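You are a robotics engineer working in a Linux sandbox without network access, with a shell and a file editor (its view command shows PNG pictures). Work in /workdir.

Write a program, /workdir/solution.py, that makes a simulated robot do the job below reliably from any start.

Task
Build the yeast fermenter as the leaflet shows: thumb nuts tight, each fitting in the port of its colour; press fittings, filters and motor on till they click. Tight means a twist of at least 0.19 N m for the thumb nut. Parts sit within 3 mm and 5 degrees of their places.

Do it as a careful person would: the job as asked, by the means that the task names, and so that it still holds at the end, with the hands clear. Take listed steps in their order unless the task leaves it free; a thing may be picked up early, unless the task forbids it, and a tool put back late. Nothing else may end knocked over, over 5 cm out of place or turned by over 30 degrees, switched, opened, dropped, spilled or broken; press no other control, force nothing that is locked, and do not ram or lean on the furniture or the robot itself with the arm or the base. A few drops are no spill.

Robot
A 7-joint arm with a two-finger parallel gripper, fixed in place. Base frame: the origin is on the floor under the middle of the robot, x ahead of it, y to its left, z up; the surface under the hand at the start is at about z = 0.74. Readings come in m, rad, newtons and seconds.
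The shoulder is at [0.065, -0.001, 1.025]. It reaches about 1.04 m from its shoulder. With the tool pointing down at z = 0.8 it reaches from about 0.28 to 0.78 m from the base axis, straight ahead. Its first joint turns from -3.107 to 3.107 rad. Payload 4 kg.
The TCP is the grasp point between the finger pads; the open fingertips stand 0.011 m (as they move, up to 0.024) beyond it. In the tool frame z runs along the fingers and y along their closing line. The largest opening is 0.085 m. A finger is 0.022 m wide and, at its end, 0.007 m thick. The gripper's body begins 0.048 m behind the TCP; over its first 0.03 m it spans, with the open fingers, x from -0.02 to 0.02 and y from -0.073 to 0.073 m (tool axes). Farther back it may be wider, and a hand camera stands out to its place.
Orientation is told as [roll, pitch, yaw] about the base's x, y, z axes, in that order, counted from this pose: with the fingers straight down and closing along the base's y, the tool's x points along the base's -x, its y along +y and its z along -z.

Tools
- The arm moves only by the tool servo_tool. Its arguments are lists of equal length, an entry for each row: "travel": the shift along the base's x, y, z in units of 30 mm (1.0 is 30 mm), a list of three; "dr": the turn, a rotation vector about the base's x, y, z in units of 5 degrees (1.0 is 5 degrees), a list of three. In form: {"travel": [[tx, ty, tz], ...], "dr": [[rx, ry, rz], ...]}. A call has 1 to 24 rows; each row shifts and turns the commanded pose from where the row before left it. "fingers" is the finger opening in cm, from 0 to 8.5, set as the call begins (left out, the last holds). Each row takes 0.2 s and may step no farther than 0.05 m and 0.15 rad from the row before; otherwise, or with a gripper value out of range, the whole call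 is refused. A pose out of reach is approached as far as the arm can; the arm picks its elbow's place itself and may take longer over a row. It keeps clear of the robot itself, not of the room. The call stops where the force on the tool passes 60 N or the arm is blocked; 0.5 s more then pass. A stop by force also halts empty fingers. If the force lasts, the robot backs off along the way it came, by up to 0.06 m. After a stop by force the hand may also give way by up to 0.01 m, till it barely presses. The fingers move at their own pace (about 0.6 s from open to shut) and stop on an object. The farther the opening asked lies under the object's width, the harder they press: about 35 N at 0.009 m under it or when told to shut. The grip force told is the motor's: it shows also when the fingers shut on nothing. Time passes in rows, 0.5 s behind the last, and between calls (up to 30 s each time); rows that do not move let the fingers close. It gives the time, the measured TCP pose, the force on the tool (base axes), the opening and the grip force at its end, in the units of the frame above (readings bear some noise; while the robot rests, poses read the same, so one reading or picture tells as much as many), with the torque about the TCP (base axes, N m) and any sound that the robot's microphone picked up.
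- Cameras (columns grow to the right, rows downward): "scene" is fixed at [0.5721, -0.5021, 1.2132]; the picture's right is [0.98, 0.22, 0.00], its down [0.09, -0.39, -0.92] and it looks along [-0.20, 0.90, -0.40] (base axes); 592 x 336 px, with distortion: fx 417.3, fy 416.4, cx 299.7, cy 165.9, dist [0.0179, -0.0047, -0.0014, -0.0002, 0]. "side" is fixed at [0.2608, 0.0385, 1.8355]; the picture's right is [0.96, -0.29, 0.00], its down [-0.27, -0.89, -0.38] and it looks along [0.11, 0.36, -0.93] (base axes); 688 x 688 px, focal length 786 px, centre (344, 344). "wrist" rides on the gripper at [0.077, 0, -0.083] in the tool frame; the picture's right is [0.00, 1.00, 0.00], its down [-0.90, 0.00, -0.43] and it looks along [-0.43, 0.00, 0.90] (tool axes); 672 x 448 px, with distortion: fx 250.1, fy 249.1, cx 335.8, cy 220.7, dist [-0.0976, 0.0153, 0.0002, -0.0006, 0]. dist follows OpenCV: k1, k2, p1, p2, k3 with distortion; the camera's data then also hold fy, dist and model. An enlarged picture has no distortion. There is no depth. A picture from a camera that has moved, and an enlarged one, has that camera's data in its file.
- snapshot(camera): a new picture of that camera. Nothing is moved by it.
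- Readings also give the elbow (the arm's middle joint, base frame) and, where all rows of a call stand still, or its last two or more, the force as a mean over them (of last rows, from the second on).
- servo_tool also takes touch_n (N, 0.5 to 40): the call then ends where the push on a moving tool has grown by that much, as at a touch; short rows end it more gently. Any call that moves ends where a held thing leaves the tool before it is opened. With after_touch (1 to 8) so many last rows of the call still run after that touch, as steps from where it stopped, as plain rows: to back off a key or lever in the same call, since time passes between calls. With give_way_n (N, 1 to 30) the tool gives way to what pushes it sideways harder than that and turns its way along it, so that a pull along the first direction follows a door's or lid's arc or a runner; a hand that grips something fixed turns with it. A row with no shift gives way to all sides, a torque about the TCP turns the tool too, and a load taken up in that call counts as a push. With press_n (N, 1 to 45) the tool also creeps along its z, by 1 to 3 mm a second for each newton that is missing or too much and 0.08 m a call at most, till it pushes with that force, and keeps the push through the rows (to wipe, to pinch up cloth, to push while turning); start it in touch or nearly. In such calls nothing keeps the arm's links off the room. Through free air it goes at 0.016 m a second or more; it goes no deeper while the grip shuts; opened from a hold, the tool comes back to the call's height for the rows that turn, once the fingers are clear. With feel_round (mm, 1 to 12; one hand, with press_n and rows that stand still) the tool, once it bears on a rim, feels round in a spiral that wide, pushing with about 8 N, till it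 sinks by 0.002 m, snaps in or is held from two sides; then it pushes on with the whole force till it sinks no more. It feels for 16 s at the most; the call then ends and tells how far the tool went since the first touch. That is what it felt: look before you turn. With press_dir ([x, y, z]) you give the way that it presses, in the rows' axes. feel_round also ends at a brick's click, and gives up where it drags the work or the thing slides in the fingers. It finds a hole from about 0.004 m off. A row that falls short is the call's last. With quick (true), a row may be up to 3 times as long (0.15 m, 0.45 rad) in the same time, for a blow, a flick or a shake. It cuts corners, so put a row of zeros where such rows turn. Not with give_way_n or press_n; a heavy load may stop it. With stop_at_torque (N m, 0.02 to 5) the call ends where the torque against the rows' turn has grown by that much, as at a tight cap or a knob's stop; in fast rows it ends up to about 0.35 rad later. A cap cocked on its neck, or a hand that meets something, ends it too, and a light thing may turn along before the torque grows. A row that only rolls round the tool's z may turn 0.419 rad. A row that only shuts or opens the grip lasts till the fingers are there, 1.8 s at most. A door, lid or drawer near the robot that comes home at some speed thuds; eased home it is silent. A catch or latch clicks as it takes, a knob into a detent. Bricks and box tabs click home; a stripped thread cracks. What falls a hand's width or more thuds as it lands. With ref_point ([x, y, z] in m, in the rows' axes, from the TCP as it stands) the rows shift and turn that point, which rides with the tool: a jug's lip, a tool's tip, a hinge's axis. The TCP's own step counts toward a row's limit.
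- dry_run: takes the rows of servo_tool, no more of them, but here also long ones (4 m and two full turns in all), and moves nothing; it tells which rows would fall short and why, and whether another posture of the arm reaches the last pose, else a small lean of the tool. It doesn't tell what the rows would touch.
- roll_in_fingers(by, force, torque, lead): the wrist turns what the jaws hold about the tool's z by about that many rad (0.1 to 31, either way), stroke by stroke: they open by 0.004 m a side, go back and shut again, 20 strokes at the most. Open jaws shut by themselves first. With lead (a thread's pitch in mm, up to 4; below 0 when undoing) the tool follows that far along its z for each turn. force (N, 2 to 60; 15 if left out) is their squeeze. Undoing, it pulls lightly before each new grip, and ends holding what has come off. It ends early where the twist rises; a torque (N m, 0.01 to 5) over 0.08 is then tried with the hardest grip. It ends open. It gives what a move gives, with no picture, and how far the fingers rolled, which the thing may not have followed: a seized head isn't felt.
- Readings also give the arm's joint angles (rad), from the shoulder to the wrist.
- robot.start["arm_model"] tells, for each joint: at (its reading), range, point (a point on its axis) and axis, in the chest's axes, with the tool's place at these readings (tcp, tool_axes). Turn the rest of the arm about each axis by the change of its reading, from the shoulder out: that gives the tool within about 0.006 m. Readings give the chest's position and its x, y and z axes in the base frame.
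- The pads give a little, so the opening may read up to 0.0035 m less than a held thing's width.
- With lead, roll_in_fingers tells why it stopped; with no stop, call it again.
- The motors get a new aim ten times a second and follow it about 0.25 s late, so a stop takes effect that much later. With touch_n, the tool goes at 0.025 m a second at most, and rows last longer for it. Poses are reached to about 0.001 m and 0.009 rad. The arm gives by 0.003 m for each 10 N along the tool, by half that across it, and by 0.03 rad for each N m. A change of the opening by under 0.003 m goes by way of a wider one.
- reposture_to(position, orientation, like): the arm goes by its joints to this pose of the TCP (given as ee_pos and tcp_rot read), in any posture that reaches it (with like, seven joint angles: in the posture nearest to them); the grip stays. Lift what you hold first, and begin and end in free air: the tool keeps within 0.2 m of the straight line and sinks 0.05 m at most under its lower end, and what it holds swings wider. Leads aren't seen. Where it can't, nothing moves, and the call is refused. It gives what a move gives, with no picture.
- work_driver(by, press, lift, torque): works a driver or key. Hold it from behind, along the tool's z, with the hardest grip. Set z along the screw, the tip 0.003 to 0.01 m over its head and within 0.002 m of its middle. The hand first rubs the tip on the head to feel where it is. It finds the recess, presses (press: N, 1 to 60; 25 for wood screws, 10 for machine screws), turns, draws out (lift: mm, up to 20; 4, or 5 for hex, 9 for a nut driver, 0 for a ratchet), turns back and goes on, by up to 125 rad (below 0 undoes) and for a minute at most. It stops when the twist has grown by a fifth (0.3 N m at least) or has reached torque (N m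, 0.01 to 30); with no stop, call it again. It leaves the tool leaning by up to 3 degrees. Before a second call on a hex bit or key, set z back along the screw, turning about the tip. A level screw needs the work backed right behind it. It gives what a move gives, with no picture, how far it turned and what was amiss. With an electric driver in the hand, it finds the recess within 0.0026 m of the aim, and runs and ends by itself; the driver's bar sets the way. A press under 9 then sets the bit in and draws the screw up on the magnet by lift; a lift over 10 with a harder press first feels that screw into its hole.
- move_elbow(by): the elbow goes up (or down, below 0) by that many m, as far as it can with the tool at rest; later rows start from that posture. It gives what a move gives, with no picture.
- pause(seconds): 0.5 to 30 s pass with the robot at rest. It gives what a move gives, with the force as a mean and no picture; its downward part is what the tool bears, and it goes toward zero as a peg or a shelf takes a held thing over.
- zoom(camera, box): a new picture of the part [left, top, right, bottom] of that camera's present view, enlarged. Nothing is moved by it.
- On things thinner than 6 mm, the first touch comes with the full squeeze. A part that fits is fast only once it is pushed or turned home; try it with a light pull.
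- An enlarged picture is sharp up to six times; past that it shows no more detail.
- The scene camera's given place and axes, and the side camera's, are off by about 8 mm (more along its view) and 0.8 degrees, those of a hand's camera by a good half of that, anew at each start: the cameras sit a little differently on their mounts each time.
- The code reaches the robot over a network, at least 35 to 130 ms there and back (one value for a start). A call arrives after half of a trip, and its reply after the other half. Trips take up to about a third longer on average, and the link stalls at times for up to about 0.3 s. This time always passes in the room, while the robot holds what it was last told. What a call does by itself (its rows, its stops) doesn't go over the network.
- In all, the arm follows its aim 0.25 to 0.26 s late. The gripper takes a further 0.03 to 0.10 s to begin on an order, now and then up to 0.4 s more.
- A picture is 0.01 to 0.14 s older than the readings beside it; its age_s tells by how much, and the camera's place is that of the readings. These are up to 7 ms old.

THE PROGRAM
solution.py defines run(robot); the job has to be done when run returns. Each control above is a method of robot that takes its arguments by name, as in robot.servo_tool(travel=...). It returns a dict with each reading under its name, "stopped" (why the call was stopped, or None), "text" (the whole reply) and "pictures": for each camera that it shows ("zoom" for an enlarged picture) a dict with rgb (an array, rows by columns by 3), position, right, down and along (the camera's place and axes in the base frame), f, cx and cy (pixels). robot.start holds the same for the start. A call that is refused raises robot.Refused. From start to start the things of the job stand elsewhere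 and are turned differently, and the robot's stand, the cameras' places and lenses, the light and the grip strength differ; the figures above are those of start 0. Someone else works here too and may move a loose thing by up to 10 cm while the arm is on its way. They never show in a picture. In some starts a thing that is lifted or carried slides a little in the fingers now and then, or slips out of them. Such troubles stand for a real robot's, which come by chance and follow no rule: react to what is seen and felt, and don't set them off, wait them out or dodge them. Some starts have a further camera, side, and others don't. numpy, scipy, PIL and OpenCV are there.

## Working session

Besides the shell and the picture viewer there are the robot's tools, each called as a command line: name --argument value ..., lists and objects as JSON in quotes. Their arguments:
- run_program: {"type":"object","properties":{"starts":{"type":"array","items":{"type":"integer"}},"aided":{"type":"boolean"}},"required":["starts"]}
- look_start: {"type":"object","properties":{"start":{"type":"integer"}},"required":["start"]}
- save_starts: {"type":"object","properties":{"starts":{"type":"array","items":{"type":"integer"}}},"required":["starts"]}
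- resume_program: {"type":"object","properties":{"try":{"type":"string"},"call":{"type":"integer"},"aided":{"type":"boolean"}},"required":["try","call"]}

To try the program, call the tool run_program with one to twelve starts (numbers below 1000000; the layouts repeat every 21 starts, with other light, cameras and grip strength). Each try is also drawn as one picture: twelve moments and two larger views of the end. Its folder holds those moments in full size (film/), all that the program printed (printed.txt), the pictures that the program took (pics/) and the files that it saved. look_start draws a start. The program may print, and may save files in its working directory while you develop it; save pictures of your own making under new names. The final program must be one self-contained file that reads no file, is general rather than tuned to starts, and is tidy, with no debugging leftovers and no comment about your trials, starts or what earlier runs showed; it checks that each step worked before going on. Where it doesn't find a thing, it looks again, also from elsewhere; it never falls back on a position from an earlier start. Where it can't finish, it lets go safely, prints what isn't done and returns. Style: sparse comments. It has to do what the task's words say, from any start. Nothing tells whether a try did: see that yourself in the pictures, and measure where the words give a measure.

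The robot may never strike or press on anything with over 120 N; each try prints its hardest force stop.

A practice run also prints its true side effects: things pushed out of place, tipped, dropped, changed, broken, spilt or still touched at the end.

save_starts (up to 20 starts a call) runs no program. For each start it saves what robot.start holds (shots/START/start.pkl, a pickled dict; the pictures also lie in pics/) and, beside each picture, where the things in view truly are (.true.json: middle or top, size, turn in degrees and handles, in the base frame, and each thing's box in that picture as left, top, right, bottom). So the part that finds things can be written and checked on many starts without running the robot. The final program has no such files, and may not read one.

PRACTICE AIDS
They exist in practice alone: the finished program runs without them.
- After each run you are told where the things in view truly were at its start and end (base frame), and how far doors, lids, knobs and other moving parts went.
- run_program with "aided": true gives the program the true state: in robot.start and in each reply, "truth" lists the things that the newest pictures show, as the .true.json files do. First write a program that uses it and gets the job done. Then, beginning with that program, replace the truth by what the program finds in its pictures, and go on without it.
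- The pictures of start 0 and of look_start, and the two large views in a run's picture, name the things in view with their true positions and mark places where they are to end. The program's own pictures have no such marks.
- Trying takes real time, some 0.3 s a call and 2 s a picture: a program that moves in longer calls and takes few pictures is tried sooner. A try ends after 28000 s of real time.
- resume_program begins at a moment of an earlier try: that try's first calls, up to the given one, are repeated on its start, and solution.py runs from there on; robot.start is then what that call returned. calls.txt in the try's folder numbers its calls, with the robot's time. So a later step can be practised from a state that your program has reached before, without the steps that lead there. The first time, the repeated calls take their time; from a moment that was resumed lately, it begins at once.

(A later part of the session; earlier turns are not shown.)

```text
  #3 t=8/8 servo2 {} p=[504.9, -23.1, 1121.6] F=[0.04, 0.12, 0.08] T=[0.0, -0.01, -0.03] w=40.1/0 j3,7=2.0,0.2  
  #5 t=10/14 servo11 {} p=[357.3, 131.9, 849.6] F=[0.1, -0.5, -0.8] T=[-0.02, 0.03, 0.0] w=40.1/0 j3,7=2.2,-0.6  
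  #6 t=12/15 servo2 {} p=[357.5, 131.6, 849.9] F=[0.21, 0.03, 0.43] T=[0.02, -0.02, 0.01] w=40.1/0 j3,7=2.2,-0.6  
  #8 t=15/22 servo14 {} p=[356.6, 132.5, 848.9] F=[-0.3, 0.1, 0.3] T=[-0.02, -0.03, 0.01] w=40.1/0 j3,7=1.8,0.6  
  #9 t=16/23 servo2 {} p=[356.7, 132.6, 849.0] F=[-0.24, -0.35, -0.08] T=[0.02, 0.0, 0.01] w=40.1/0 j3,7=1.8,0.6  
  #11 t=19/28 servo10 {} p=[517.3, 72.8, 945.1] F=[0.0, 0.6, 0.2] T=[-0.01, -0.04, 0.0] w=40.1/0 j3,7=1.9,0.5  
  #12 t=20/30 servo2 {} p=[517.2, 72.7, 945.3] F=[-0.1, -0.17, -0.12] T=[0.0, 0.01, -0.02] w=40.1/0 j3,7=1.9,0.5  
  #14 t=24/36 servo14 {} p=[419.8, 288.9, 943.3] F=[0.5, 1.1, 0.2] T=[0.03, 0.03, -0.02] w=40.1/0 j3,7=1.8,-1.7  
  #15 t=24/37 servo2 {} p=[419.8, 288.8, 943.3] F=[-0.05, 0.23, 0.02] T=[0.03, 0.02, -0.04] w=40.1/0 j3,7=1.8,-1.7  
  #17 t=27/41 servo10 {} p=[355.4, 129.0, 850.7] F=[-0.5, 0.4, -0.4] T=[-0.01, 0.06, 0.01] w=40.1/0 j3,7=2.0,-2.4  
  #18 t=28/41 servo2 {} p=[355.7, 128.9, 850.9] F=[-0.04, -0.14, 0.12] T=[-0.01, 0.0, -0.01] w=40.1/0 j3,7=2.0,-2.4  
  #20 t=32/46 servo16 {} p=[303.7, 111.0, 943.1] F=[-0.4, -0.1, -1.1] T=[-0.01, 0.02, -0.02] w=40.1/0 j3,7=1.2,-1.1  
  #21 t=33/47 servo2 {} p=[303.8, 111.0, 943.1] F=[0.23, 0.06, 0.07] T=[0.0, 0.01, 0.0] w=40.1/0 j3,7=1.2,-1.1  
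  #23 t=36/51 servo8 {} p=[491.8, 182.1, 1022.9] F=[0.5, -0.3, 0.2] T=[0.03, 0.0, 0.0] w=40.1/0 j3,7=1.3,-1.0  
  #24 t=36/52 servo2 {} p=[491.7, 182.0, 1022.8] F=[-0.1, -0.05, -0.08] T=[0.0, 0.0, 0.0] w=40.1/0 j3,7=1.3,-1.0  
  #30 t=39/62 servo7 {} p=[526.8, -8.3, 1018.2] F=[0.1, 0.5, -0.4] T=[0.02, -0.02, -0.01] w=40.1/0 j3,7=1.3,-1.1  
  #31 t=40/63 servo2 {} p=[526.8, -8.0, 1018.3] F=[0.1, 0.18, 0.1] T=[0.0, 0.0, 0.0] w=40.1/0 j3,7=1.3,-1.1  
  #37 t=42/71 servo7 {} p=[480.1, -198.8, 1022.6] F=[-0.1, -0.1, 0.6] T=[0.04, -0.02, 0.0] w=40.1/0 j3,7=1.2,-1.1  
  #38 t=44/72 servo2 {} p=[480.1, -198.4, 1022.6] F=[-0.02, -0.14, -0.06] T=[-0.01, -0.03, 0.01] w=40.1/0 j3,7=1.2,-1.1  
  #44 t=46/81 servo7 {} p=[364.3, -354.4, 1024.7] F=[0.6, 0.2, 0.0] T=[0.01, 0.01, 0.0] w=40.1/0 j3,7=1.2,-1.1  
  #45 t=47/83 servo2 {} p=[364.3, -354.2, 1024.4] F=[0.1, -0.15, 0.02] T=[-0.01, -0.02, -0.01] w=40.1/0 j3,7=1.2,-1.1  
wall 1797875312.4956615

start 7: the program ran to its end; ended at 49 s after 49 calls; force stops 0; side effects: none; picture: runs/011_start7/film.png
truly, at the start (base frame, m): stirrer shaft middle [0.154, -0.52, 0.811], turned -127.0 degrees; impeller middle [0.092, -0.407, 0.755], turned -127.0 degrees; impeller middle [0.044, -0.471, 0.755], turned -127.0 degrees; spacer sleeve middle [0.007, -0.519, 0.762], turned -127.0 degrees; glass cylinder middle [0.523, -0.293, 0.8], turned -128.0 degrees; baffle cage middle [0.675, -0.131, 0.79], turned -11.0 degrees; rim gasket middle [0.518, 0.021, 0.746], turned 105.0 degrees; head plate middle [0.375, -0.132, 0.754], turned -144.0 degrees; thumb nut middle [0.397, -0.5, 0.748], turned 169.0 degrees; thumb nut middle [0.255, -0.272, 0.748], turned 107.0 degrees; thumb nut middle [-0.115, -0.508, 0.748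], turned -177.0 degrees; acidity probe middle [0.258, -0.57, 0.829], turned -101.0 degrees; oxygen probe middle [0.249, -0.619, 0.829], turned -101.0 degrees; temperature probe middle [0.239, -0.668, 0.829], turned -101.0 degrees; sparger tube middle [0.229, -0.717, 0.829], turned -101.0 degrees; condenser middle [0.121, -0.563, 0.792], turned -127.0 degrees
truly, at the end (base frame, m): stirrer shaft middle [0.154, -0.52, 0.811], turned -127.0 degrees; impeller middle [0.092, -0.407, 0.755], turned -127.0 degrees; impeller middle [0.044, -0.471, 0.755], turned -127.0 degrees; spacer sleeve middle [0.007, -0.519, 0.762], turned -127.0 degrees; glass cylinder middle [0.523, -0.293, 0.8], turned -128.0 degrees; baffle cage middle [0.675, -0.131, 0.79], turned -11.0 degrees; rim gasket middle [0.518, 0.021, 0.746], turned 105.0 degrees; head plate middle [0.375, -0.132, 0.754], turned -144.0 degrees; thumb nut middle [0.397, -0.5, 0.748], turned 169.0 degrees; thumb nut middle [0.255, -0.272, 0.748], turned 107.0 degrees; thumb nut middle [-0.115, -0.508, 0.748], turned -177.0 degrees; acidity probe middle [0.258, -0.57, 0.829], turned -101.0 degrees; oxygen probe middle [0.249, -0.619, 0.829], turned -101.0 degrees; temperature probe middle [0.239, -0.668, 0.829], turned -101.0 degrees; sparger tube middle [0.229, -0.717, 0.829], turned -101.0 degrees; condenser middle [0.121, -0.563, 0.792], turned -127.0 degrees
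01] w=40.2/0 j3,7=-0.1,0.0  
  #2 t=5/5 servo2 {} p=[252.9, -403.4, 1122.8] F=[0.16, 0.0, -0.05] T=[-0.02, 0.01, 0.02] w=40.2/0 j3,7=-0.1,0.0  
  #4 t=9/11 servo13 {} p=[368.1, -119.8, 847.7] F=[0.5, -0.3, 0.5] T=[0.01, 0.02, -0.01] w=40.2/0 j3,7=-0.4,-0.3  
  #5 t=10/12 servo2 {} p=[368.1, -120.1, 847.9] F=[-0.03, -0.15, -0.09] T=[0.04, 0.01, 0.04] w=40.2/0 j3,7=-0.4,-0.3  
  #7 t=14/17 servo14 {} p=[367.5, -126.6, 852.6] F=[0.6, 0.0, 0.4] T=[-0.02, -0.03, 0.01] w=40.2/0 j3,7=-0.9,1.0  
  #8 t=15/20 servo2 {} p=[367.7, -126.6, 852.8] F=[0.05, 0.06, 0.1] T=[-0.03, -0.04, 0.0] w=40.2/0 j3,7=-0.9,1.0  
  #10 t=18/24 servo10 {} p=[437.6, -277.8, 942.7] F=[0.1, 0.1, -0.1] T=[0.01, 0.04, -0.02] w=40.2/0 j3,7=-0.7,0.7  
  #11 t=19/25 servo2 {} p=[437.5, -277.7, 942.9] F=[-0.13, 0.01, -0.27] T=[0.01, 0.01, -0.04] w=40.2/0 j3,7=-0.7,0.7  
  #13 t=22/31 servo14 {} p=[525.7, -58.6, 945.0] F=[-0.1, 0.4, -0.6] T=[0.0, 0.04, 0.01] w=40.2/0 j3,7=-0.4,-1.2  
  #14 t=23/32 servo2 {} p=[525.7, -58.6, 944.8] F=[-0.06, -0.01, 0.07] T=[0.0, -0.04, -0.02] w=40.2/0 j3,7=-0.4,-1.2  
  #16 t=26/36 servo10 {} p=[368.4, -123.4, 850.1] F=[0.7, 0.4, 0.1] T=[0.01, 0.01, 0.0] w=40.2/0 j3,7=-0.1,-1.7  
  #17 t=27/38 servo2 {} p=[368.6, -123.5, 850.4] F=[0.29, 0.04, 0.07] T=[0.01, 0.0, 0.01] w=40.2/0 j3,7=-0.1,-1.7  
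  #19 t=32/42 servo16 {} p=[312.6, -100.8, 944.8] F=[0.1, 0.1, -0.4] T=[-0.01, -0.02, -0.01] w=40.2/0 j3,7=-0.3,-0.0  
  #20 t=32/44 servo2 {} p=[312.7, -100.9, 944.7] F=[-0.08, 0.03, 0.14] T=[0.0, 0.01, 0.01] w=40.2/0 j3,7=-0.3,-0.0  
  #22 t=35/48 servo8 {} p=[495.7, -158.8, 1018.9] F=[0.2, -0.2, 0.2] T=[-0.01, 0.01, -0.04] w=40.2/0 j3,7=-0.4,-0.1  
  #23 t=36/48 servo2 {} p=[495.7, -158.8, 1018.7] F=[0.23, -0.09, -0.14] T=[-0.02, -0.01, 0.01] w=40.2/0 j3,7=-0.4,-0.1  
  #29 t=39/59 servo7 {} p=[400.9, -319.1, 1026.1] F=[0.0, -0.3, 0.6] T=[0.01, 0.0, -0.02] w=40.2/0 j3,7=-0.1,-0.0  
  #30 t=40/60 servo2 {} p=[401.0, -319.1, 1026.1] F=[0.05, 0.0, -0.03] T=[0.01, 0.0, 0.02] w=40.2/0 j3,7=-0.1,-0.0  
  #36 t=43/68 servo7 {} p=[238.7, -430.9, 1022.2] F=[0.0, 0.2, 0.2] T=[-0.01, -0.03, 0.0] w=40.2/0 j3,7=0.1,0.0  
  #37 t=44/70 servo2 {} p=[239.0, -430.6, 1022.3] F=[0.04, -0.17, -0.13] T=[0.0, -0.03, -0.02] w=40.2/0 j3,7=0.1,0.0  
  #43 t=47/78 servo7 {} p=[45.4, -465.7, 1021.3] F=[0.6, -0.3, 0.0] T=[0.01, 0.0, -0.03] w=40.2/0 j3,7=0.3,0.1  
  #44 t=48/80 servo2 {} p=[45.4, -465.5, 1021.3] F=[0.3, 0.0, 0.23] T=[0.01, -0.01, 0.01] w=40.2/0 j3,7=0.3,0.1  
wall 1797875307.9847555

start 8: the program ran to its end; ended at 46 s after 49 calls; force stops 0; side effects: none; picture: runs/011_start8/film.png
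truly, at the start (base frame, m): stirrer shaft middle [0.491, -0.141, 0.811], turned -79.0 degrees; impeller middle [0.394, -0.11, 0.755], turned -90.0 degrees; impeller middle [0.394, -0.19, 0.755], turned -90.0 degrees; spacer sleeve middle [0.393, -0.25, 0.762], turned -90.0 degrees; glass cylinder middle [0.605, 0.254, 0.8], turned -97.0 degrees; baffle cage middle [0.546, 0.442, 0.79], turned 16.0 degrees; rim gasket middle [0.342, 0.49, 0.746], turned -83.0 degrees; head plate middle [0.378, 0.298, 0.754], turned -85.0 degrees; thumb nut middle [0.323, -0.002, 0.748], turned 92.0 degrees; thumb nut middle [0.327, 0.055, 0.748], turned 8.0 degrees; thumb nut middle [0.633, -0.003, 0.748], turned -120.0 degrees; acidity probe middle [0.674, -0.092, 0.829], turned -103.0 degrees; oxygen probe middle [0.662, -0.14, 0.829], turned -103.0 degrees; temperature probe middle [0.651, -0.189, 0.829], turned -103.0 degrees; sparger tube middle [0.639, -0.238, 0.829], turned -103.0 degrees; condenser middle [0.502, -0.195, 0.792], turned -79.0 degrees
truly, at the end (base frame, m): stirrer shaft middle [0.491, -0.141, 0.811], turned -79.0 degrees; impeller middle [0.394, -0.11, 0.755], turned -90.0 degrees; impeller middle [0.394, -0.19, 0.755], turned -90.0 degrees; spacer sleeve middle [0.393, -0.25, 0.762], turned -90.0 degrees; glass cylinder middle [0.605, 0.254, 0.8], turned -97.0 degrees; baffle cage middle [0.546, 0.442, 0.79], turned 16.0 degrees; rim gasket middle [0.342, 0.49, 0.746], turned -83.0 degrees; head plate middle [0.378, 0.298, 0.754], turned -85.0 degrees; thumb nut middle [0.323, -0.002, 0.748], turned 92.0 degrees; thumb nut middle [0.327, 0.055, 0.748], turned 8.0 degrees; thumb nut middle [0.633, -0.003, 0.748], turned -120.0 degrees; acidity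 probe middle [0.674, -0.092, 0.829], turned -103.0 degrees; oxygen probe middle [0.662, -0.14, 0.829], turned -103.0 degrees; temperature probe middle [0.651, -0.189, 0.829], turned -103.0 degrees; sparger tube middle [0.639, -0.238, 0.829], turned -103.0 degrees; condenser middle [0.502, -0.195, 0.792], turned -79.0 degrees
 T=[-0.03, 0.02, -0.04] w=40.7/0 j3,7=-0.1,-0.0  
  #2 t=6/6 servo2 {} p=[439.3, 233.7, 1122.7] F=[0.22, 0.11, 0.05] T=[-0.01, -0.03, -0.02] w=40.7/0 j3,7=-0.1,0.0  
  #4 t=9/10 servo10 {} p=[366.8, 297.2, 848.4] F=[0.6, 1.4, 0.1] T=[0.02, 0.03, 0.04] w=40.7/0 j3,7=-0.1,-0.1  
  #5 t=10/11 servo2 {} p=[366.7, 297.1, 848.9] F=[-0.22, -0.09, 0.02] T=[0.0, 0.01, 0.0] w=40.7/0 j3,7=-0.1,-0.1  
  #7 t=13/17 servo14 {} p=[366.7, 296.9, 849.9] F=[-1.2, 0.2, 1.0] T=[0.02, 0.02, -0.01] w=40.7/0 j3,7=-0.6,1.2  
  #8 t=14/18 servo2 {} p=[366.6, 296.9, 849.9] F=[0.02, 0.15, 0.23] T=[0.0, 0.0, 0.01] w=40.7/0 j3,7=-0.6,1.2  
  #10 t=17/24 servo10 {} p=[536.1, 296.8, 944.2] F=[0.1, 0.4, -0.6] T=[0.02, -0.01, 0.01] w=40.7/0 j3,7=-0.4,0.8  
  #11 t=18/24 servo2 {} p=[536.0, 296.7, 944.3] F=[0.02, -0.03, -0.18] T=[0.01, 0.01, -0.02] w=40.7/0 j3,7=-0.4,0.8  
  #13 t=22/30 servo14 {} p=[372.2, 467.7, 944.8] F=[0.4, -0.2, 0.5] T=[0.0, 0.01, 0.0] w=40.7/0 j3,7=-0.0,-1.0  
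  #14 t=23/31 servo2 {} p=[372.2, 467.8, 944.8] F=[0.26, -0.09, 0.06] T=[0.01, 0.01, -0.01] w=40.7/0 j3,7=-0.0,-1.0  
  #16 t=26/36 servo10 {} p=[366.6, 296.7, 849.6] F=[0.5, 0.7, -0.6] T=[0.0, 0.05, 0.01] w=40.7/0 j3,7=0.2,-1.5  
  #17 t=27/37 servo2 {} p=[366.5, 296.9, 849.8] F=[-0.1, 0.11, 0.02] T=[-0.02, -0.01, -0.01] w=40.7/0 j3,7=0.2,-1.5  
  #19 t=31/43 servo16 {} p=[323.3, 256.5, 945.2] F=[-0.6, 0.5, 0.7] T=[0.01, 0.0, 0.03] w=40.7/0 j3,7=-0.2,-0.1  
  #20 t=32/44 servo2 {} p=[323.2, 256.5, 945.0] F=[-0.06, 0.02, -0.08] T=[-0.01, -0.01, 0.01] w=40.7/0 j3,7=-0.2,-0.1  
  #22 t=34/47 servo7 {} p=[402.0, 315.4, 1022.3] F=[0.0, 0.0, 0.6] T=[-0.01, 0.02, 0.0] w=40.7/0 j3,7=-0.2,-0.0  
  #23 t=35/48 servo2 {} p=[402.0, 315.5, 1022.4] F=[-0.16, -0.26, -0.28] T=[0.0, 0.03, 0.01] w=40.7/0 j3,7=-0.2,-0.0  
  #29 t=37/57 servo7 {} p=[500.9, 150.1, 1021.7] F=[-0.5, -0.4, -0.2] T=[0.0, 0.0, -0.01] w=40.7/0 j3,7=0.0,0.0  
  #30 t=38/58 servo2 {} p=[500.8, 150.4, 1022.0] F=[0.06, 0.18, -0.02] T=[0.03, -0.02, -0.02] w=40.7/0 j3,7=0.0,0.0  
  #36 t=41/67 servo7 {} p=[523.3, -43.5, 1022.1] F=[0.0, 1.0, 0.0] T=[0.0, -0.01, 0.01] w=40.7/0 j3,7=0.2,0.1  
  #37 t=42/68 servo2 {} p=[523.3, -43.0, 1022.2] F=[0.34, 0.01, -0.02] T=[0.01, -0.02, -0.01] w=40.7/0 j3,7=0.2,0.0  
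  #43 t=44/77 servo7 {} p=[465.1, -228.3, 1021.9] F=[0.2, -0.8, 0.1] T=[-0.02, -0.02, 0.0] w=40.7/0 j3,7=0.4,0.1  
  #44 t=45/78 servo2 {} p=[465.2, -227.8, 1022.0] F=[-0.17, 0.0, -0.3] T=[-0.03, -0.03, -0.03] w=40.7/0 j3,7=0.4,0.1  
wall 1797875298.988831

start 10: the program ran to its end; ended at 52 s after 50 calls; force stops 0; side effects: none; picture: runs/011_start10/film.png
truly, at the start (base frame, m): stirrer shaft middle [0.501, 0.28, 0.811], turned -28.0 degrees; impeller middle [0.377, 0.212, 0.755], turned -45.0 degrees; impeller middle [0.433, 0.156, 0.755], turned -45.0 degrees; spacer sleeve middle [0.476, 0.113, 0.762], turned -45.0 degrees; glass cylinder middle [0.279, 0.656, 0.8], turned -42.0 degrees; baffle cage middle [0.124, 0.766, 0.79], turned -105.0 degrees; rim gasket middle [-0.014, 0.625, 0.746], turned -30.0 degrees; head plate middle [0.143, 0.526, 0.754], turned -49.0 degrees; thumb nut middle [0.6, 0.472, 0.748], turned -82.0 degrees; thumb nut middle [0.4, 0.627, 0.748], turned -126.0 degrees; thumb nut middle [0.211, 0.357, 0.748], turned 87.0 degrees; acidity probe middle [0.642, 0.382, 0.829], turned -39.0 degrees; oxygen probe middle [0.681, 0.351, 0.829], turned -39.0 degrees; temperature probe middle [0.72, 0.32, 0.829], turned -39.0 degrees; sparger tube middle [0.759, 0.289, 0.829], turned -39.0 degrees; condenser middle [0.549, 0.254, 0.792], turned -28.0 degrees
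truly, at the end (base frame, m): stirrer shaft middle [0.501, 0.28, 0.811], turned -28.0 degrees; impeller middle [0.377, 0.212, 0.755], turned -45.0 degrees; impeller middle [0.433, 0.156, 0.755], turned -45.0 degrees; spacer sleeve middle [0.476, 0.113, 0.762], turned -45.0 degrees; glass cylinder middle [0.279, 0.656, 0.8], turned -42.0 degrees; baffle cage middle [0.124, 0.766, 0.79], turned -105.0 degrees; rim gasket middle [-0.014, 0.625, 0.746], turned -30.0 degrees; head plate middle [0.143, 0.526, 0.754], turned -49.0 degrees; thumb nut middle [0.6, 0.472, 0.748], turned -82.0 degrees; thumb nut middle [0.4, 0.627, 0.748], turned -126.0 degrees; thumb nut middle [0.211, 0.357, 0.748], turned 87.0 degrees; acidity probe middle [0.642, 0.382, 0.829], turned -39.0 degrees; oxygen probe middle [0.681, 0.351, 0.829], turned -39.0 degrees; temperature probe middle [0.72, 0.32, 0.829], turned -39.0 degrees; sparger tube middle [0.759, 0.289, 0.829], turned -39.0 degrees; condenser middle [0.549, 0.254, 0.792], turned -28.0 degrees
 w=40.5/0 j3,7=-0.6,0.0  
  #3 t=7/7 servo2 {} p=[504.9, -10.2, 1122.1] F=[0.22, 0.12, -0.43] T=[-0.02, -0.02, 0.03] w=40.5/0 j3,7=-0.6,0.0  
  #5 t=12/13 servo20 {} p=[133.8, 520.2, 849.0] F=[-0.7, -0.7, 0.0] T=[0.01, 0.02, 0.02] w=40.5/0 j3,7=-0.8,-0.5  
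  #6 t=13/15 servo2 {} p=[133.9, 520.0, 849.3] F=[0.09, 0.18, -0.04] T=[-0.03, 0.03, -0.03] w=40.5/0 j3,7=-0.8,-0.5  
  #8 t=17/19 servo14 {} p=[134.7, 520.3, 850.0] F=[0.4, -1.0, 0.1] T=[0.01, 0.0, -0.01] w=40.5/0 j3,7=-1.2,0.9  
  #9 t=18/20 servo2 {} p=[134.8, 519.8, 849.5] F=[0.08, 0.18, 0.28] T=[0.02, -0.01, -0.05] w=40.5/0 j3,7=-1.2,0.9  
  #11 t=21/25 servo10 {} p=[269.1, 622.0, 943.3] F=[0.3, 0.0, -0.7] T=[-0.02, 0.04, -0.02] w=40.5/0 j3,7=-1.0,0.7  
  #12 t=22/26 servo2 {} p=[268.5, 622.0, 942.7] F=[0.18, 0.21, -0.43] T=[0.03, 0.01, 0.02] w=40.5/0 j3,7=-1.0,0.7  
  #14 t=26/31 servo14 {} p=[34.8, 655.2, 945.1] F=[0.2, -0.1, -0.1] T=[0.01, 0.02, 0.01] w=40.5/0 j3,7=-0.7,-1.2  
  #15 t=27/33 servo2 {} p=[35.0, 655.2, 945.0] F=[-0.14, 0.26, -0.13] T=[0.01, 0.01, 0.0] w=40.5/0 j3,7=-0.8,-1.2  
  #17 t=30/38 servo10 {} p=[134.2, 518.9, 849.9] F=[0.3, -0.3, 0.2] T=[-0.03, 0.06, 0.01] w=40.5/0 j3,7=-0.6,-2.0  
  #18 t=31/39 servo2 {} p=[134.2, 518.9, 850.0] F=[-0.29, 0.17, 0.09] T=[0.02, 0.02, 0.01] w=40.5/0 j3,7=-0.6,-2.0  
  #20 t=35/46 servo16 {} p=[128.3, 460.1, 943.5] F=[0.3, 0.8, 0.1] T=[0.01, -0.01, 0.02] w=40.5/0 j3,7=-1.1,-0.6  
  #21 t=36/47 servo2 {} p=[128.3, 460.2, 943.5] F=[-0.16, 0.16, -0.19] T=[0.01, 0.02, 0.03] w=40.5/0 j3,7=-1.1,-0.6  
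  #23 t=38/52 servo7 {} p=[53.1, 466.1, 1019.9] F=[-0.6, -0.1, -0.2] T=[-0.03, -0.02, 0.04] w=40.5/0 j3,7=-1.4,-0.7  
  #24 t=39/53 servo2 {} p=[53.2, 466.2, 1019.8] F=[0.0, 0.21, 0.22] T=[0.05, 0.0, -0.03] w=40.5/0 j3,7=-1.4,-0.7  
  #30 t=42/68 servo7 {} p=[244.9, 429.1, 1022.3] F=[0.6, -0.6, 0.9] T=[0.02, -0.04, -0.01] w=40.5/0 j3,7=-1.4,-0.6  
  #31 t=43/69 servo2 {} p=[244.5, 429.2, 1022.3] F=[-0.14, 0.19, 0.17] T=[0.01, -0.01, -0.03] w=40.5/0 j3,7=-1.4,-0.6  
  #37 t=46/82 servo7 {} p=[402.4, 316.3, 1020.4] F=[0.3, 0.3, 0.2] T=[0.01, -0.02, 0.0] w=40.5/0 j3,7=-1.3,-0.6  
  #38 t=48/83 servo2 {} p=[402.4, 316.3, 1020.4] F=[-0.12, 0.09, -0.13] T=[0.04, -0.03, 0.02] w=40.5/0 j3,7=-1.3,-0.6  
  #44 t=50/96 servo7 {} p=[502.2, 152.0, 1019.8] F=[-0.1, 0.4, 0.1] T=[-0.05, 0.01, -0.01] w=40.5/0 j3,7=-1.3,-0.6  
  #45 t=51/97 servo2 {} p=[502.2, 151.9, 1020.0] F=[-0.04, -0.36, -0.03] T=[-0.01, -0.02, 0.02] w=40.5/0 j3,7=-1.3,-0.6  
wall 1797875256.4187505

start 11: the program ran to its end; ended at 45 s after 49 calls; force stops 0; side effects: none; picture: runs/011_start11/film.png
truly, at the start (base frame, m): stirrer shaft middle [0.602, 0.245, 0.811], turned -40.0 degrees; impeller middle [0.509, 0.182, 0.755], turned -49.0 degrees; impeller middle [0.562, 0.122, 0.755], turned -49.0 degrees; spacer sleeve middle [0.602, 0.077, 0.762], turned -49.0 degrees; glass cylinder middle [0.367, 0.582, 0.8], turned 46.0 degrees; baffle cage middle [0.223, 0.675, 0.79], turned 42.0 degrees; rim gasket middle [0.061, 0.561, 0.746], turned 111.0 degrees; head plate middle [0.224, 0.45, 0.754], turned -45.0 degrees; thumb nut middle [0.4, 0.248, 0.748], turned -107.0 degrees; thumb nut middle [0.328, 0.272, 0.748], turned -93.0 degrees; thumb nut middle [0.293, 0.329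, 0.748], turned 76.0 degrees; acidity probe middle [0.692, 0.315, 0.829], turned -28.0 degrees; oxygen probe middle [0.737, 0.291, 0.829], turned -28.0 degrees; temperature probe middle [0.781, 0.268, 0.829], turned -28.0 degrees; sparger tube middle [0.825, 0.245, 0.829], turned -28.0 degrees; condenser middle [0.645, 0.21, 0.792], turned -40.0 degrees
truly, at the end (base frame, m): stirrer shaft middle [0.602, 0.245, 0.811], turned -40.0 degrees; impeller middle [0.509, 0.182, 0.755], turned -49.0 degrees; impeller middle [0.562, 0.122, 0.755], turned -49.0 degrees; spacer sleeve middle [0.602, 0.077, 0.762], turned -49.0 degrees; glass cylinder middle [0.367, 0.582, 0.8], turned 46.0 degrees; baffle cage middle [0.223, 0.675, 0.79], turned 42.0 degrees; rim gasket middle [0.061, 0.561, 0.746], turned 111.0 degrees; head plate middle [0.224, 0.45, 0.754], turned -45.0 degrees; thumb nut middle [0.4, 0.248, 0.748], turned -107.0 degrees; thumb nut middle [0.328, 0.272, 0.748], turned -93.0 degrees; thumb nut middle [0.293, 0.329, 0.748], turned 76.0 degrees; acidity probe middle [0.692, 0.315, 0.829], turned -28.0 degrees; oxygen probe middle [0.737, 0.291, 0.829], turned -28.0 degrees; temperature probe middle [0.781, 0.268, 0.829], turned -28.0 degrees; sparger tube middle [0.825, 0.245, 0.829], turned -28.0 degrees; condenser middle [0.645, 0.21, 0.792], turned -40.0 degrees
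 F=[0.6, 0.5, -0.2] T=[0.03, 0.01, 0.02] w=40.4/0 j3,7=0.1,0.0  
  #2 t=5/4 servo2 {} p=[196.4, 424.2, 1122.6] F=[0.32, -0.03, 0.18] T=[0.01, 0.01, 0.0] w=40.4/0 j3,7=0.1,0.0  
  #4 t=8/8 servo10 {} p=[216.5, 441.1, 849.8] F=[0.6, -0.5, 0.4] T=[0.0, 0.02, 0.01] w=40.4/0 j3,7=0.1,0.1  
  #5 t=9/10 servo2 {} p=[216.4, 441.2, 850.3] F=[-0.07, -0.06, 0.14] T=[0.0, 0.01, 0.0] w=40.4/0 j3,7=0.1,0.1  
  #7 t=12/15 servo14 {} p=[216.1, 441.9, 850.2] F=[-0.8, 0.1, 0.3] T=[0.01, 0.0, 0.0] w=40.4/0 j3,7=-0.3,1.4  
  #8 t=13/16 servo2 {} p=[216.1, 442.0, 850.3] F=[0.19, 0.0, -0.03] T=[-0.02, -0.03, 0.02] w=40.4/0 j3,7=-0.3,1.4  
  #10 t=16/20 servo10 {} p=[368.5, 517.6, 945.1] F=[0.1, -0.6, 0.2] T=[-0.01, 0.01, -0.05] w=40.4/0 j3,7=-0.1,1.0  
  #11 t=17/21 servo2 {} p=[368.2, 517.5, 945.3] F=[0.16, -0.25, -0.21] T=[0.01, -0.03, -0.02] w=40.4/0 j3,7=-0.1,1.0  
  #13 t=21/27 servo14 {} p=[144.8, 596.4, 944.9] F=[-0.9, -0.4, -0.3] T=[-0.02, -0.02, 0.03] w=40.4/0 j3,7=0.2,-0.9  
  #14 t=22/28 servo2 {} p=[145.1, 596.4, 945.2] F=[0.34, -0.14, 0.34] T=[0.0, 0.0, 0.01] w=40.4/0 j3,7=0.2,-0.9  
  #16 t=25/33 servo10 {} p=[215.8, 441.9, 849.8] F=[0.2, 0.0, 0.1] T=[0.03, 0.01, 0.02] w=40.4/0 j3,7=0.4,-1.3  
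  #17 t=26/34 servo2 {} p=[215.7, 442.1, 850.2] F=[0.21, -0.15, 0.07] T=[-0.01, -0.01, 0.01] w=40.4/0 j3,7=0.4,-1.3  
  #19 t=30/41 servo16 {} p=[196.8, 385.8, 945.0] F=[-0.1, -1.3, -0.6] T=[0.0, -0.01, -0.02] w=40.4/0 j3,7=0.1,0.0  
  #20 t=31/43 servo2 {} p=[196.7, 385.9, 944.8] F=[-0.13, -0.23, 0.11] T=[-0.03, 0.01, 0.03] w=40.4/0 j3,7=0.1,0.0  
  #22 t=33/47 servo7 {} p=[138.7, 459.0, 1022.3] F=[-1.0, 0.2, 0.1] T=[-0.03, 0.0, -0.02] w=40.4/0 j3,7=-0.0,0.0  
  #23 t=34/48 servo2 {} p=[138.9, 459.0, 1022.3] F=[0.02, -0.14, -0.39] T=[0.02, 0.04, 0.0] w=40.4/0 j3,7=-0.0,0.0  
  #29 t=36/62 servo7 {} p=[319.2, 386.5, 1022.1] F=[0.5, -0.2, -0.4] T=[0.02, 0.01, -0.01] w=40.4/0 j3,7=0.2,0.1  
  #30 t=37/64 servo2 {} p=[319.3, 386.8, 1022.3] F=[-0.04, 0.0, -0.05] T=[0.01, 0.02, -0.02] w=40.4/0 j3,7=0.2,0.1  
  #36 t=40/76 servo7 {} p=[455.0, 248.4, 1022.6] F=[-0.4, -0.9, 0.8] T=[0.0, 0.0, 0.01] w=40.4/0 j3,7=0.4,0.1  
  #37 t=41/77 servo2 {} p=[454.7, 248.7, 1023.0] F=[0.06, -0.06, 0.14] T=[0.0, -0.06, 0.01] w=40.4/0 j3,7=0.4,0.1  
  #43 t=43/88 servo7 {} p=[520.8, 67.4, 1022.6] F=[-0.6, 0.0, 0.7] T=[0.0, -0.04, 0.0] w=40.4/0 j3,7=0.6,0.1  
  #44 t=44/89 servo2 {} p=[520.7, 67.8, 1022.7] F=[0.06, 0.26, -0.34] T=[-0.04, -0.02, 0.01] w=40.4/0 j3,7=0.6,0.1  
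wall 1797875249.4745784

start 14: the program ran to its end; ended at 47 s after 49 calls; force stops 0; side effects: none; picture: runs/011_start14/film.png
truly, at the start (base frame, m): stirrer shaft middle [0.514, -0.182, 0.811], turned -78.0 degrees; impeller middle [0.363, -0.231, 0.755], turned -76.0 degrees; impeller middle [0.382, -0.309, 0.755], turned -76.0 degrees; spacer sleeve middle [0.396, -0.367, 0.762], turned -76.0 degrees; glass cylinder middle [0.55, 0.191, 0.8], turned 98.0 degrees; baffle cage middle [0.569, 0.394, 0.79], turned -40.0 degrees; rim gasket middle [0.389, 0.434, 0.746], turned 114.0 degrees; head plate middle [0.374, 0.238, 0.754], turned -98.0 degrees; thumb nut middle [0.376, -0.108, 0.748], turned 60.0 degrees; thumb nut middle [0.638, -0.046, 0.748], turned -120.0 degrees; thumb nut middle [0.282, -0.039, 0.748], turned -143.0 degrees; acidity probe middle [0.706, -0.139, 0.829], turned -108.0 degrees; oxygen probe middle [0.691, -0.186, 0.829], turned -108.0 degrees; temperature probe middle [0.675, -0.234, 0.829], turned -108.0 degrees; sparger tube middle [0.659, -0.281, 0.829], turned -108.0 degrees; condenser middle [0.525, -0.236, 0.792], turned -78.0 degrees
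truly, at the end (base frame, m): stirrer shaft middle [0.514, -0.182, 0.811], turned -78.0 degrees; impeller middle [0.363, -0.231, 0.755], turned -76.0 degrees; impeller middle [0.382, -0.309, 0.755], turned -76.0 degrees; spacer sleeve middle [0.396, -0.367, 0.762], turned -76.0 degrees; glass cylinder middle [0.55, 0.191, 0.8], turned 98.0 degrees; baffle cage middle [0.569, 0.394, 0.79], turned -40.0 degrees; rim gasket middle [0.389, 0.434, 0.746], turned 114.0 degrees; head plate middle [0.374, 0.238, 0.754], turned -98.0 degrees; thumb nut middle [0.376, -0.108, 0.748], turned 60.0 degrees; thumb nut middle [0.638, -0.046, 0.748], turned -120.0 degrees; thumb nut middle [0.282, -0.039, 0.748], turned -143.0 degrees; acidity probe middle [0.706, -0.139, 0.829], turned -108.0 degrees; oxygen probe middle [0.691, -0.186, 0.829], turned -108.0 degrees; temperature probe middle [0.675, -0.234, 0.829], turned -108.0 degrees; sparger tube middle [0.659, -0.281, 0.829], turned -108.0 degrees; condenser middle [0.525, -0.236, 0.792], turned -78.0 degrees
, 0.04] w=40.4/0 j3,7=0.2,0.0  
  #2 t=6/7 servo2 {} p=[476.4, -160.6, 1123.1] F=[0.16, -0.33, 0.25] T=[0.01, 0.04, 0.02] w=40.4/0 j3,7=0.2,0.0  
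  #4 t=10/14 servo15 {} p=[361.9, 240.7, 851.4] F=[-0.3, 0.2, 1.4] T=[-0.03, 0.02, 0.02] w=40.4/0 j3,7=-0.3,-0.2  
  #5 t=11/14 servo2 {} p=[362.1, 240.6, 851.8] F=[-0.14, -0.18, -0.05] T=[-0.01, -0.02, 0.0] w=40.4/0 j3,7=-0.3,-0.2  
  #7 t=15/21 servo14 {} p=[363.5, 240.1, 849.6] F=[-0.4, 0.1, 0.1] T=[-0.02, -0.02, 0.03] w=40.4/0 j3,7=-0.7,1.1  
  #8 t=16/22 servo2 {} p=[363.4, 240.1, 849.7] F=[-0.01, -0.04, 0.15] T=[-0.01, 0.02, 0.0] w=40.4/0 j3,7=-0.7,1.1  
  #10 t=18/26 servo10 {} p=[533.7, 222.7, 945.1] F=[-0.1, 0.1, 0.3] T=[0.02, -0.02, 0.01] w=40.4/0 j3,7=-0.5,0.8  
  #11 t=19/28 servo2 {} p=[533.5, 222.7, 945.6] F=[-0.09, 0.09, -0.17] T=[0.02, -0.02, -0.01] w=40.4/0 j3,7=-0.5,0.8  
  #13 t=23/33 servo14 {} p=[385.0, 409.6, 944.2] F=[-0.2, -1.0, 0.2] T=[0.0, 0.0, 0.01] w=40.4/0 j3,7=-0.1,-1.1  
  #14 t=24/34 servo2 {} p=[385.2, 409.4, 944.7] F=[0.37, -0.42, 0.25] T=[0.0, 0.02, -0.01] w=40.4/0 j3,7=-0.1,-1.1  
  #16 t=27/40 servo10 {} p=[361.3, 240.1, 850.1] F=[0.2, 0.0, 0.5] T=[-0.03, -0.01, 0.02] w=40.4/0 j3,7=0.1,-1.6  
  #17 t=28/41 servo2 {} p=[361.4, 240.3, 850.3] F=[-0.12, -0.04, 0.07] T=[0.02, -0.01, 0.05] w=40.4/0 j3,7=0.1,-1.6  
  #19 t=32/47 servo16 {} p=[317.3, 202.3, 946.6] F=[-0.3, -0.6, 0.2] T=[-0.01, 0.0, -0.01] w=40.4/0 j3,7=-0.2,-0.0  
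  #20 t=32/48 servo2 {} p=[317.4, 202.3, 946.5] F=[-0.08, -0.07, -0.2] T=[-0.02, -0.04, -0.04] w=40.4/0 j3,7=-0.2,-0.0  
  #22 t=35/53 servo7 {} p=[437.5, 278.2, 1024.9] F=[0.8, 0.3, -0.4] T=[0.05, -0.02, 0.03] w=40.4/0 j3,7=-0.2,-0.0  
  #23 t=36/54 servo2 {} p=[437.2, 278.2, 1024.5] F=[0.22, 0.09, 0.03] T=[0.01, -0.01, -0.01] w=40.4/0 j3,7=-0.2,-0.0  
  #29 t=38/65 servo7 {} p=[512.8, 98.8, 1020.7] F=[0.9, 0.4, -0.4] T=[-0.02, 0.02, -0.01] w=40.4/0 j3,7=-0.0,0.0  
  #30 t=39/67 servo2 {} p=[512.7, 99.3, 1020.6] F=[0.0, -0.03, 0.29] T=[-0.02, -0.02, -0.07] w=40.4/0 j3,7=-0.0,0.0  
  #36 t=42/79 servo7 {} p=[512.6, -92.6, 1018.2] F=[-1.8, 0.9, 0.2] T=[-0.06, 0.02, -0.01] w=40.4/0 j3,7=0.2,0.1  
  #37 t=43/79 servo2 {} p=[512.8, -92.9, 1019.1] F=[0.2, 0.14, 0.06] T=[-0.01, 0.01, 0.0] w=40.4/0 j3,7=0.2,0.1  
  #43 t=45/88 servo7 {} p=[438.6, -269.9, 1023.8] F=[-0.4, -0.4, 0.0] T=[-0.01, 0.03, 0.0] w=40.4/0 j3,7=0.4,0.1  
  #44 t=46/89 servo2 {} p=[438.8, -269.4, 1024.0] F=[0.21, -0.16, 0.11] T=[0.01, 0.0, -0.02] w=40.4/0 j3,7=0.4,0.1  
wall 1797875275.5584295

start 15: the program ran to its end; ended at 49 s after 49 calls; force stops 0; side effects: none; picture: runs/011_start15/film.png
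truly, at the start (base frame, m): stirrer shaft middle [0.473, -0.09, 0.811], turned -78.0 degrees; impeller middle [0.381, -0.109, 0.755], turned -88.0 degrees; impeller middle [0.384, -0.189, 0.755], turned -88.0 degrees; spacer sleeve middle [0.386, -0.249, 0.762], turned -88.0 degrees; glass cylinder middle [0.597, 0.306, 0.8], turned -24.0 degrees; baffle cage middle [0.603, 0.516, 0.79], turned -134.0 degrees; rim gasket middle [0.41, 0.477, 0.746], turned -5.0 degrees; head plate middle [0.372, 0.289, 0.754], turned -101.0 degrees; thumb nut middle [0.295, -0.024, 0.748], turned 157.0 degrees; thumb nut middle [0.636, -0.008, 0.748], turned -18.0 degrees; thumb nut middle [0.311, -0.289, 0.748], turned 37.0 degrees; acidity probe middle [0.662, -0.108, 0.829], turned -56.0 degrees; oxygen probe middle [0.69, -0.15, 0.829], turned -56.0 degrees; temperature probe middle [0.718, -0.191, 0.829], turned -56.0 degrees; sparger tube middle [0.746, -0.232, 0.829], turned -56.0 degrees; condenser middle [0.485, -0.144, 0.792], turned -78.0 degrees
truly, at the end (base frame, m): stirrer shaft middle [0.473, -0.09, 0.811], turned -78.0 degrees; impeller middle [0.381, -0.109, 0.755], turned -88.0 degrees; impeller middle [0.384, -0.189, 0.755], turned -88.0 degrees; spacer sleeve middle [0.386, -0.249, 0.762], turned -88.0 degrees; glass cylinder middle [0.597, 0.306, 0.8], turned -24.0 degrees; baffle cage middle [0.603, 0.516, 0.79], turned -134.0 degrees; rim gasket middle [0.41, 0.477, 0.746], turned -5.0 degrees; head plate middle [0.372, 0.289, 0.754], turned -101.0 degrees; thumb nut middle [0.295, -0.024, 0.748], turned 157.0 degrees; thumb nut middle [0.636, -0.008, 0.748], turned -18.0 degrees; thumb nut middle [0.311, -0.289, 0.748], turned 37.0 degrees; acidity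 probe middle [0.662, -0.108, 0.829], turned -56.0 degrees; oxygen probe middle [0.69, -0.15, 0.829], turned -56.0 degrees; temperature probe middle [0.718, -0.191, 0.829], turned -56.0 degrees; sparger tube middle [0.746, -0.232, 0.829], turned -56.0 degrees; condenser middle [0.485, -0.144, 0.792], turned -78.0 degrees
 F=[-0.3, 0.0, 0.6] T=[0.02, -0.02, -0.01] w=40.5/0 j3,7=0.1,0.0  
  #2 t=6/6 servo2 {} p=[405.4, 281.5, 1123.7] F=[-0.01, 0.19, 0.2] T=[0.0, -0.01, -0.02] w=40.5/0 j3,7=0.1,0.0  
  #4 t=9/11 servo10 {} p=[362.5, 292.7, 849.9] F=[0.5, -0.4, 0.6] T=[-0.02, -0.02, 0.01] w=40.5/0 j3,7=0.1,0.1  
  #5 t=10/12 servo2 {} p=[362.4, 292.8, 850.3] F=[0.01, -0.16, -0.12] T=[0.03, 0.0, -0.04] w=40.5/0 j3,7=0.1,0.1  
  #7 t=14/17 servo14 {} p=[361.2, 292.1, 851.6] F=[0.3, 0.3, 0.6] T=[-0.01, -0.01, 0.01] w=40.5/0 j3,7=-0.3,1.4  
  #8 t=15/18 servo2 {} p=[361.3, 292.1, 851.6] F=[0.17, 0.07, 0.12] T=[-0.02, 0.02, -0.01] w=40.5/0 j3,7=-0.3,1.4  
  #10 t=18/22 servo10 {} p=[531.4, 290.8, 946.8] F=[0.8, 0.3, -0.5] T=[-0.01, 0.03, 0.03] w=40.5/0 j3,7=-0.1,1.0  
  #11 t=19/24 servo2 {} p=[531.0, 290.8, 946.8] F=[-0.07, 0.22, 0.22] T=[0.04, 0.0, 0.01] w=40.5/0 j3,7=-0.1,1.0  
  #13 t=23/29 servo14 {} p=[367.8, 461.6, 946.4] F=[-0.2, 0.4, 0.4] T=[-0.01, 0.02, -0.02] w=40.5/0 j3,7=0.2,-0.9  
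  #14 t=24/30 servo2 {} p=[367.9, 461.5, 946.5] F=[0.11, 0.15, -0.06] T=[0.01, 0.0, 0.0] w=40.5/0 j3,7=0.2,-0.9  
  #16 t=27/35 servo10 {} p=[359.6, 290.5, 851.0] F=[0.8, 0.1, 0.8] T=[-0.02, 0.0, -0.01] w=40.5/0 j3,7=0.4,-1.3  
  #17 t=28/36 servo2 {} p=[359.6, 290.8, 851.3] F=[-0.16, 0.28, 0.25] T=[-0.04, 0.0, 0.0] w=40.5/0 j3,7=0.4,-1.3  
  #19 t=32/42 servo16 {} p=[316.9, 250.0, 946.0] F=[0.5, -0.5, 0.6] T=[-0.04, 0.01, 0.0] w=40.5/0 j3,7=0.1,0.0  
  #20 t=33/44 servo2 {} p=[317.0, 250.0, 945.9] F=[0.31, 0.05, -0.05] T=[-0.03, -0.01, 0.0] w=40.5/0 j3,7=0.1,0.0  
  #22 t=35/48 servo7 {} p=[370.0, 351.7, 1022.7] F=[-0.7, 0.7, 0.2] T=[0.03, 0.03, -0.01] w=40.5/0 j3,7=0.0,0.0  
  #23 t=36/49 servo2 {} p=[369.9, 351.5, 1022.6] F=[-0.02, 0.01, -0.1] T=[0.01, 0.01, 0.04] w=40.5/0 j3,7=0.0,0.0  
  #29 t=39/60 servo7 {} p=[478.3, 195.8, 1024.4] F=[-0.3, 0.5, 0.1] T=[0.01, -0.01, 0.01] w=40.5/0 j3,7=0.2,0.0  
  #30 t=40/63 servo2 {} p=[478.3, 196.1, 1024.3] F=[0.04, 0.04, 0.45] T=[0.01, -0.03, 0.01] w=40.5/0 j3,7=0.2,0.0  
  #36 t=44/76 servo7 {} p=[527.7, 8.8, 1019.3] F=[0.0, -0.6, -0.4] T=[-0.01, -0.03, -0.01] w=40.5/0 j3,7=0.5,0.1  
  #37 t=44/77 servo2 {} p=[527.7, 9.0, 1019.6] F=[-0.04, 0.01, 0.07] T=[0.02, 0.06, 0.01] w=40.5/0 j3,7=0.5,0.1  
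  #43 t=48/90 servo7 {} p=[489.0, -184.3, 1023.2] F=[0.0, -0.8, 0.5] T=[-0.04, 0.02, -0.01] w=40.5/0 j3,7=0.7,0.2  
  #44 t=49/91 servo2 {} p=[489.1, -183.8, 1023.6] F=[0.1, -0.12, 0.17] T=[0.0, 0.01, -0.02] w=40.5/0 j3,7=0.7,0.2  
wall 1797875251.431512

start 16: the program ran to its end; ended at 45 s after 49 calls; force stops 0; side effects: none; picture: runs/011_start16/film.png
truly, at the start (base frame, m): stirrer shaft middle [0.622, 0.178, 0.811], turned -68.0 degrees; impeller middle [0.491, 0.063, 0.755], turned -36.0 degrees; impeller middle [0.556, 0.016, 0.755], turned -36.0 degrees; spacer sleeve middle [0.604, -0.02, 0.762], turned -36.0 degrees; glass cylinder middle [0.356, 0.499, 0.8], turned 56.0 degrees; baffle cage middle [0.211, 0.664, 0.79], turned 134.0 degrees; rim gasket middle [0.03, 0.517, 0.746], turned 113.0 degrees; head plate middle [0.207, 0.37, 0.754], turned -33.0 degrees; thumb nut middle [0.577, 0.386, 0.748], turned -135.0 degrees; thumb nut middle [0.54, 0.235, 0.748], turned 73.0 degrees; thumb nut middle [0.498, -0.06, 0.748], turned -148.0 degrees; acidity probe middle [0.657, 0.35, 0.829], turned -33.0 degrees; oxygen probe middle [0.699, 0.323, 0.829], turned -33.0 degrees; temperature probe middle [0.741, 0.296, 0.829], turned -33.0 degrees; sparger tube middle [0.783, 0.268, 0.829], turned -33.0 degrees; condenser middle [0.643, 0.127, 0.792], turned -68.0 degrees
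truly, at the end (base frame, m): stirrer shaft middle [0.622, 0.178, 0.811], turned -68.0 degrees; impeller middle [0.491, 0.063, 0.755], turned -36.0 degrees; impeller middle [0.556, 0.016, 0.755], turned -36.0 degrees; spacer sleeve middle [0.604, -0.02, 0.762], turned -36.0 degrees; glass cylinder middle [0.356, 0.499, 0.8], turned 56.0 degrees; baffle cage middle [0.211, 0.664, 0.79], turned 134.0 degrees; rim gasket middle [0.03, 0.517, 0.746], turned 113.0 degrees; head plate middle [0.207, 0.37, 0.754], turned -33.0 degrees; thumb nut middle [0.577, 0.386, 0.748], turned -135.0 degrees; thumb nut middle [0.54, 0.235, 0.748], turned 73.0 degrees; thumb nut middle [0.498, -0.06, 0.748], turned -148.0 degrees; acidity probe middle [0.657, 0.35, 0.829], turned -33.0 degrees; oxygen probe middle [0.699, 0.323, 0.829], turned -33.0 degrees; temperature probe middle [0.741, 0.296, 0.829], turned -33.0 degrees; sparger tube middle [0.783, 0.268, 0.829], turned -33.0 degrees; condenser middle [0.643, 0.127, 0.792], turned -68.0 degrees
0.5, 0.6, 0.2] T=[-0.02, -0.03, -0.03] w=40.7/0 j3,7=0.1,0.0  
  #2 t=5/5 servo2 {} p=[222.5, 415.5, 1121.8] F=[0.11, 0.05, 0.12] T=[0.02, 0.02, -0.04] w=40.7/0 j3,7=0.1,0.0  
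  #4 t=8/9 servo10 {} p=[199.3, 358.9, 850.3] F=[-0.2, -1.0, -0.1] T=[-0.01, 0.03, -0.01] w=40.7/0 j3,7=0.1,0.1  
  #5 t=9/10 servo2 {} p=[199.3, 359.1, 850.6] F=[-0.17, 0.01, 0.07] T=[0.0, 0.01, 0.01] w=40.7/0 j3,7=0.1,0.1  
  #7 t=12/15 servo14 {} p=[200.2, 361.4, 850.2] F=[-0.1, -0.2, 0.7] T=[-0.01, -0.05, 0.01] w=40.7/0 j3,7=-0.3,1.4  
  #8 t=14/17 servo2 {} p=[200.2, 361.5, 850.3] F=[-0.01, 0.16, -0.11] T=[0.02, 0.01, 0.01] w=40.7/0 j3,7=-0.3,1.4  
  #10 t=16/20 servo10 {} p=[354.4, 431.3, 945.0] F=[0.3, 0.0, 0.4] T=[0.0, -0.02, 0.0] w=40.7/0 j3,7=-0.1,1.0  
  #11 t=17/21 servo2 {} p=[354.5, 431.2, 944.9] F=[-0.32, -0.16, 0.1] T=[0.0, 0.0, -0.02] w=40.7/0 j3,7=-0.1,1.0  
  #13 t=21/27 servo14 {} p=[133.9, 517.8, 944.6] F=[0.4, -1.0, 0.3] T=[0.01, 0.02, 0.01] w=40.7/0 j3,7=0.2,-0.9  
  #14 t=22/28 servo2 {} p=[134.0, 517.8, 944.8] F=[-0.01, 0.36, 0.04] T=[0.04, -0.01, 0.01] w=40.7/0 j3,7=0.2,-0.9  
  #16 t=25/34 servo10 {} p=[200.2, 360.7, 848.6] F=[0.8, 0.4, -0.3] T=[-0.02, -0.02, 0.04] w=40.7/0 j3,7=0.4,-1.3  
  #17 t=26/35 servo2 {} p=[200.1, 360.9, 848.9] F=[-0.15, -0.21, -0.03] T=[-0.01, 0.0, 0.02] w=40.7/0 j3,7=0.4,-1.3  
  #19 t=30/41 servo16 {} p=[178.0, 304.9, 944.6] F=[-0.5, -0.8, 0.1] T=[-0.01, -0.01, 0.01] w=40.7/0 j3,7=0.1,0.0  
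  #20 t=31/43 servo2 {} p=[178.0, 305.0, 944.5] F=[0.09, 0.13, -0.23] T=[-0.01, 0.01, 0.01] w=40.7/0 j3,7=0.1,0.0  
  #22 t=33/47 servo7 {} p=[187.6, 449.5, 1021.4] F=[1.0, 0.5, 0.3] T=[0.01, -0.01, 0.01] w=40.7/0 j3,7=0.1,0.0  
  #23 t=34/48 servo2 {} p=[187.7, 449.4, 1021.4] F=[0.24, 0.13, -0.2] T=[-0.02, 0.0, 0.02] w=40.7/0 j3,7=0.1,0.0  
  #29 t=36/59 servo7 {} p=[356.0, 358.9, 1021.3] F=[-0.8, 0.3, -0.4] T=[0.01, -0.03, -0.01] w=40.7/0 j3,7=0.3,0.1  
  #30 t=37/61 servo2 {} p=[355.7, 359.1, 1021.7] F=[0.32, 0.2, -0.13] T=[-0.02, 0.02, 0.01] w=40.7/0 j3,7=0.3,0.1  
  #36 t=40/73 servo7 {} p=[476.3, 205.4, 1023.3] F=[-0.3, 0.3, -0.4] T=[-0.01, 0.0, 0.0] w=40.7/0 j3,7=0.6,0.1  
  #37 t=41/74 servo2 {} p=[476.1, 205.6, 1023.4] F=[0.07, 0.09, -0.16] T=[0.01, 0.01, -0.02] w=40.7/0 j3,7=0.6,0.1  
  #43 t=44/87 servo7 {} p=[525.1, 19.9, 1022.2] F=[0.5, -0.4, 0.0] T=[0.03, 0.01, 0.01] w=40.7/0 j3,7=0.7,0.2  
  #44 t=45/88 servo2 {} p=[525.2, 19.9, 1022.3] F=[-0.06, -0.39, 0.21] T=[-0.03, 0.04, 0.0] w=40.7/0 j3,7=0.7,0.2  
wall 1797875248.0542939

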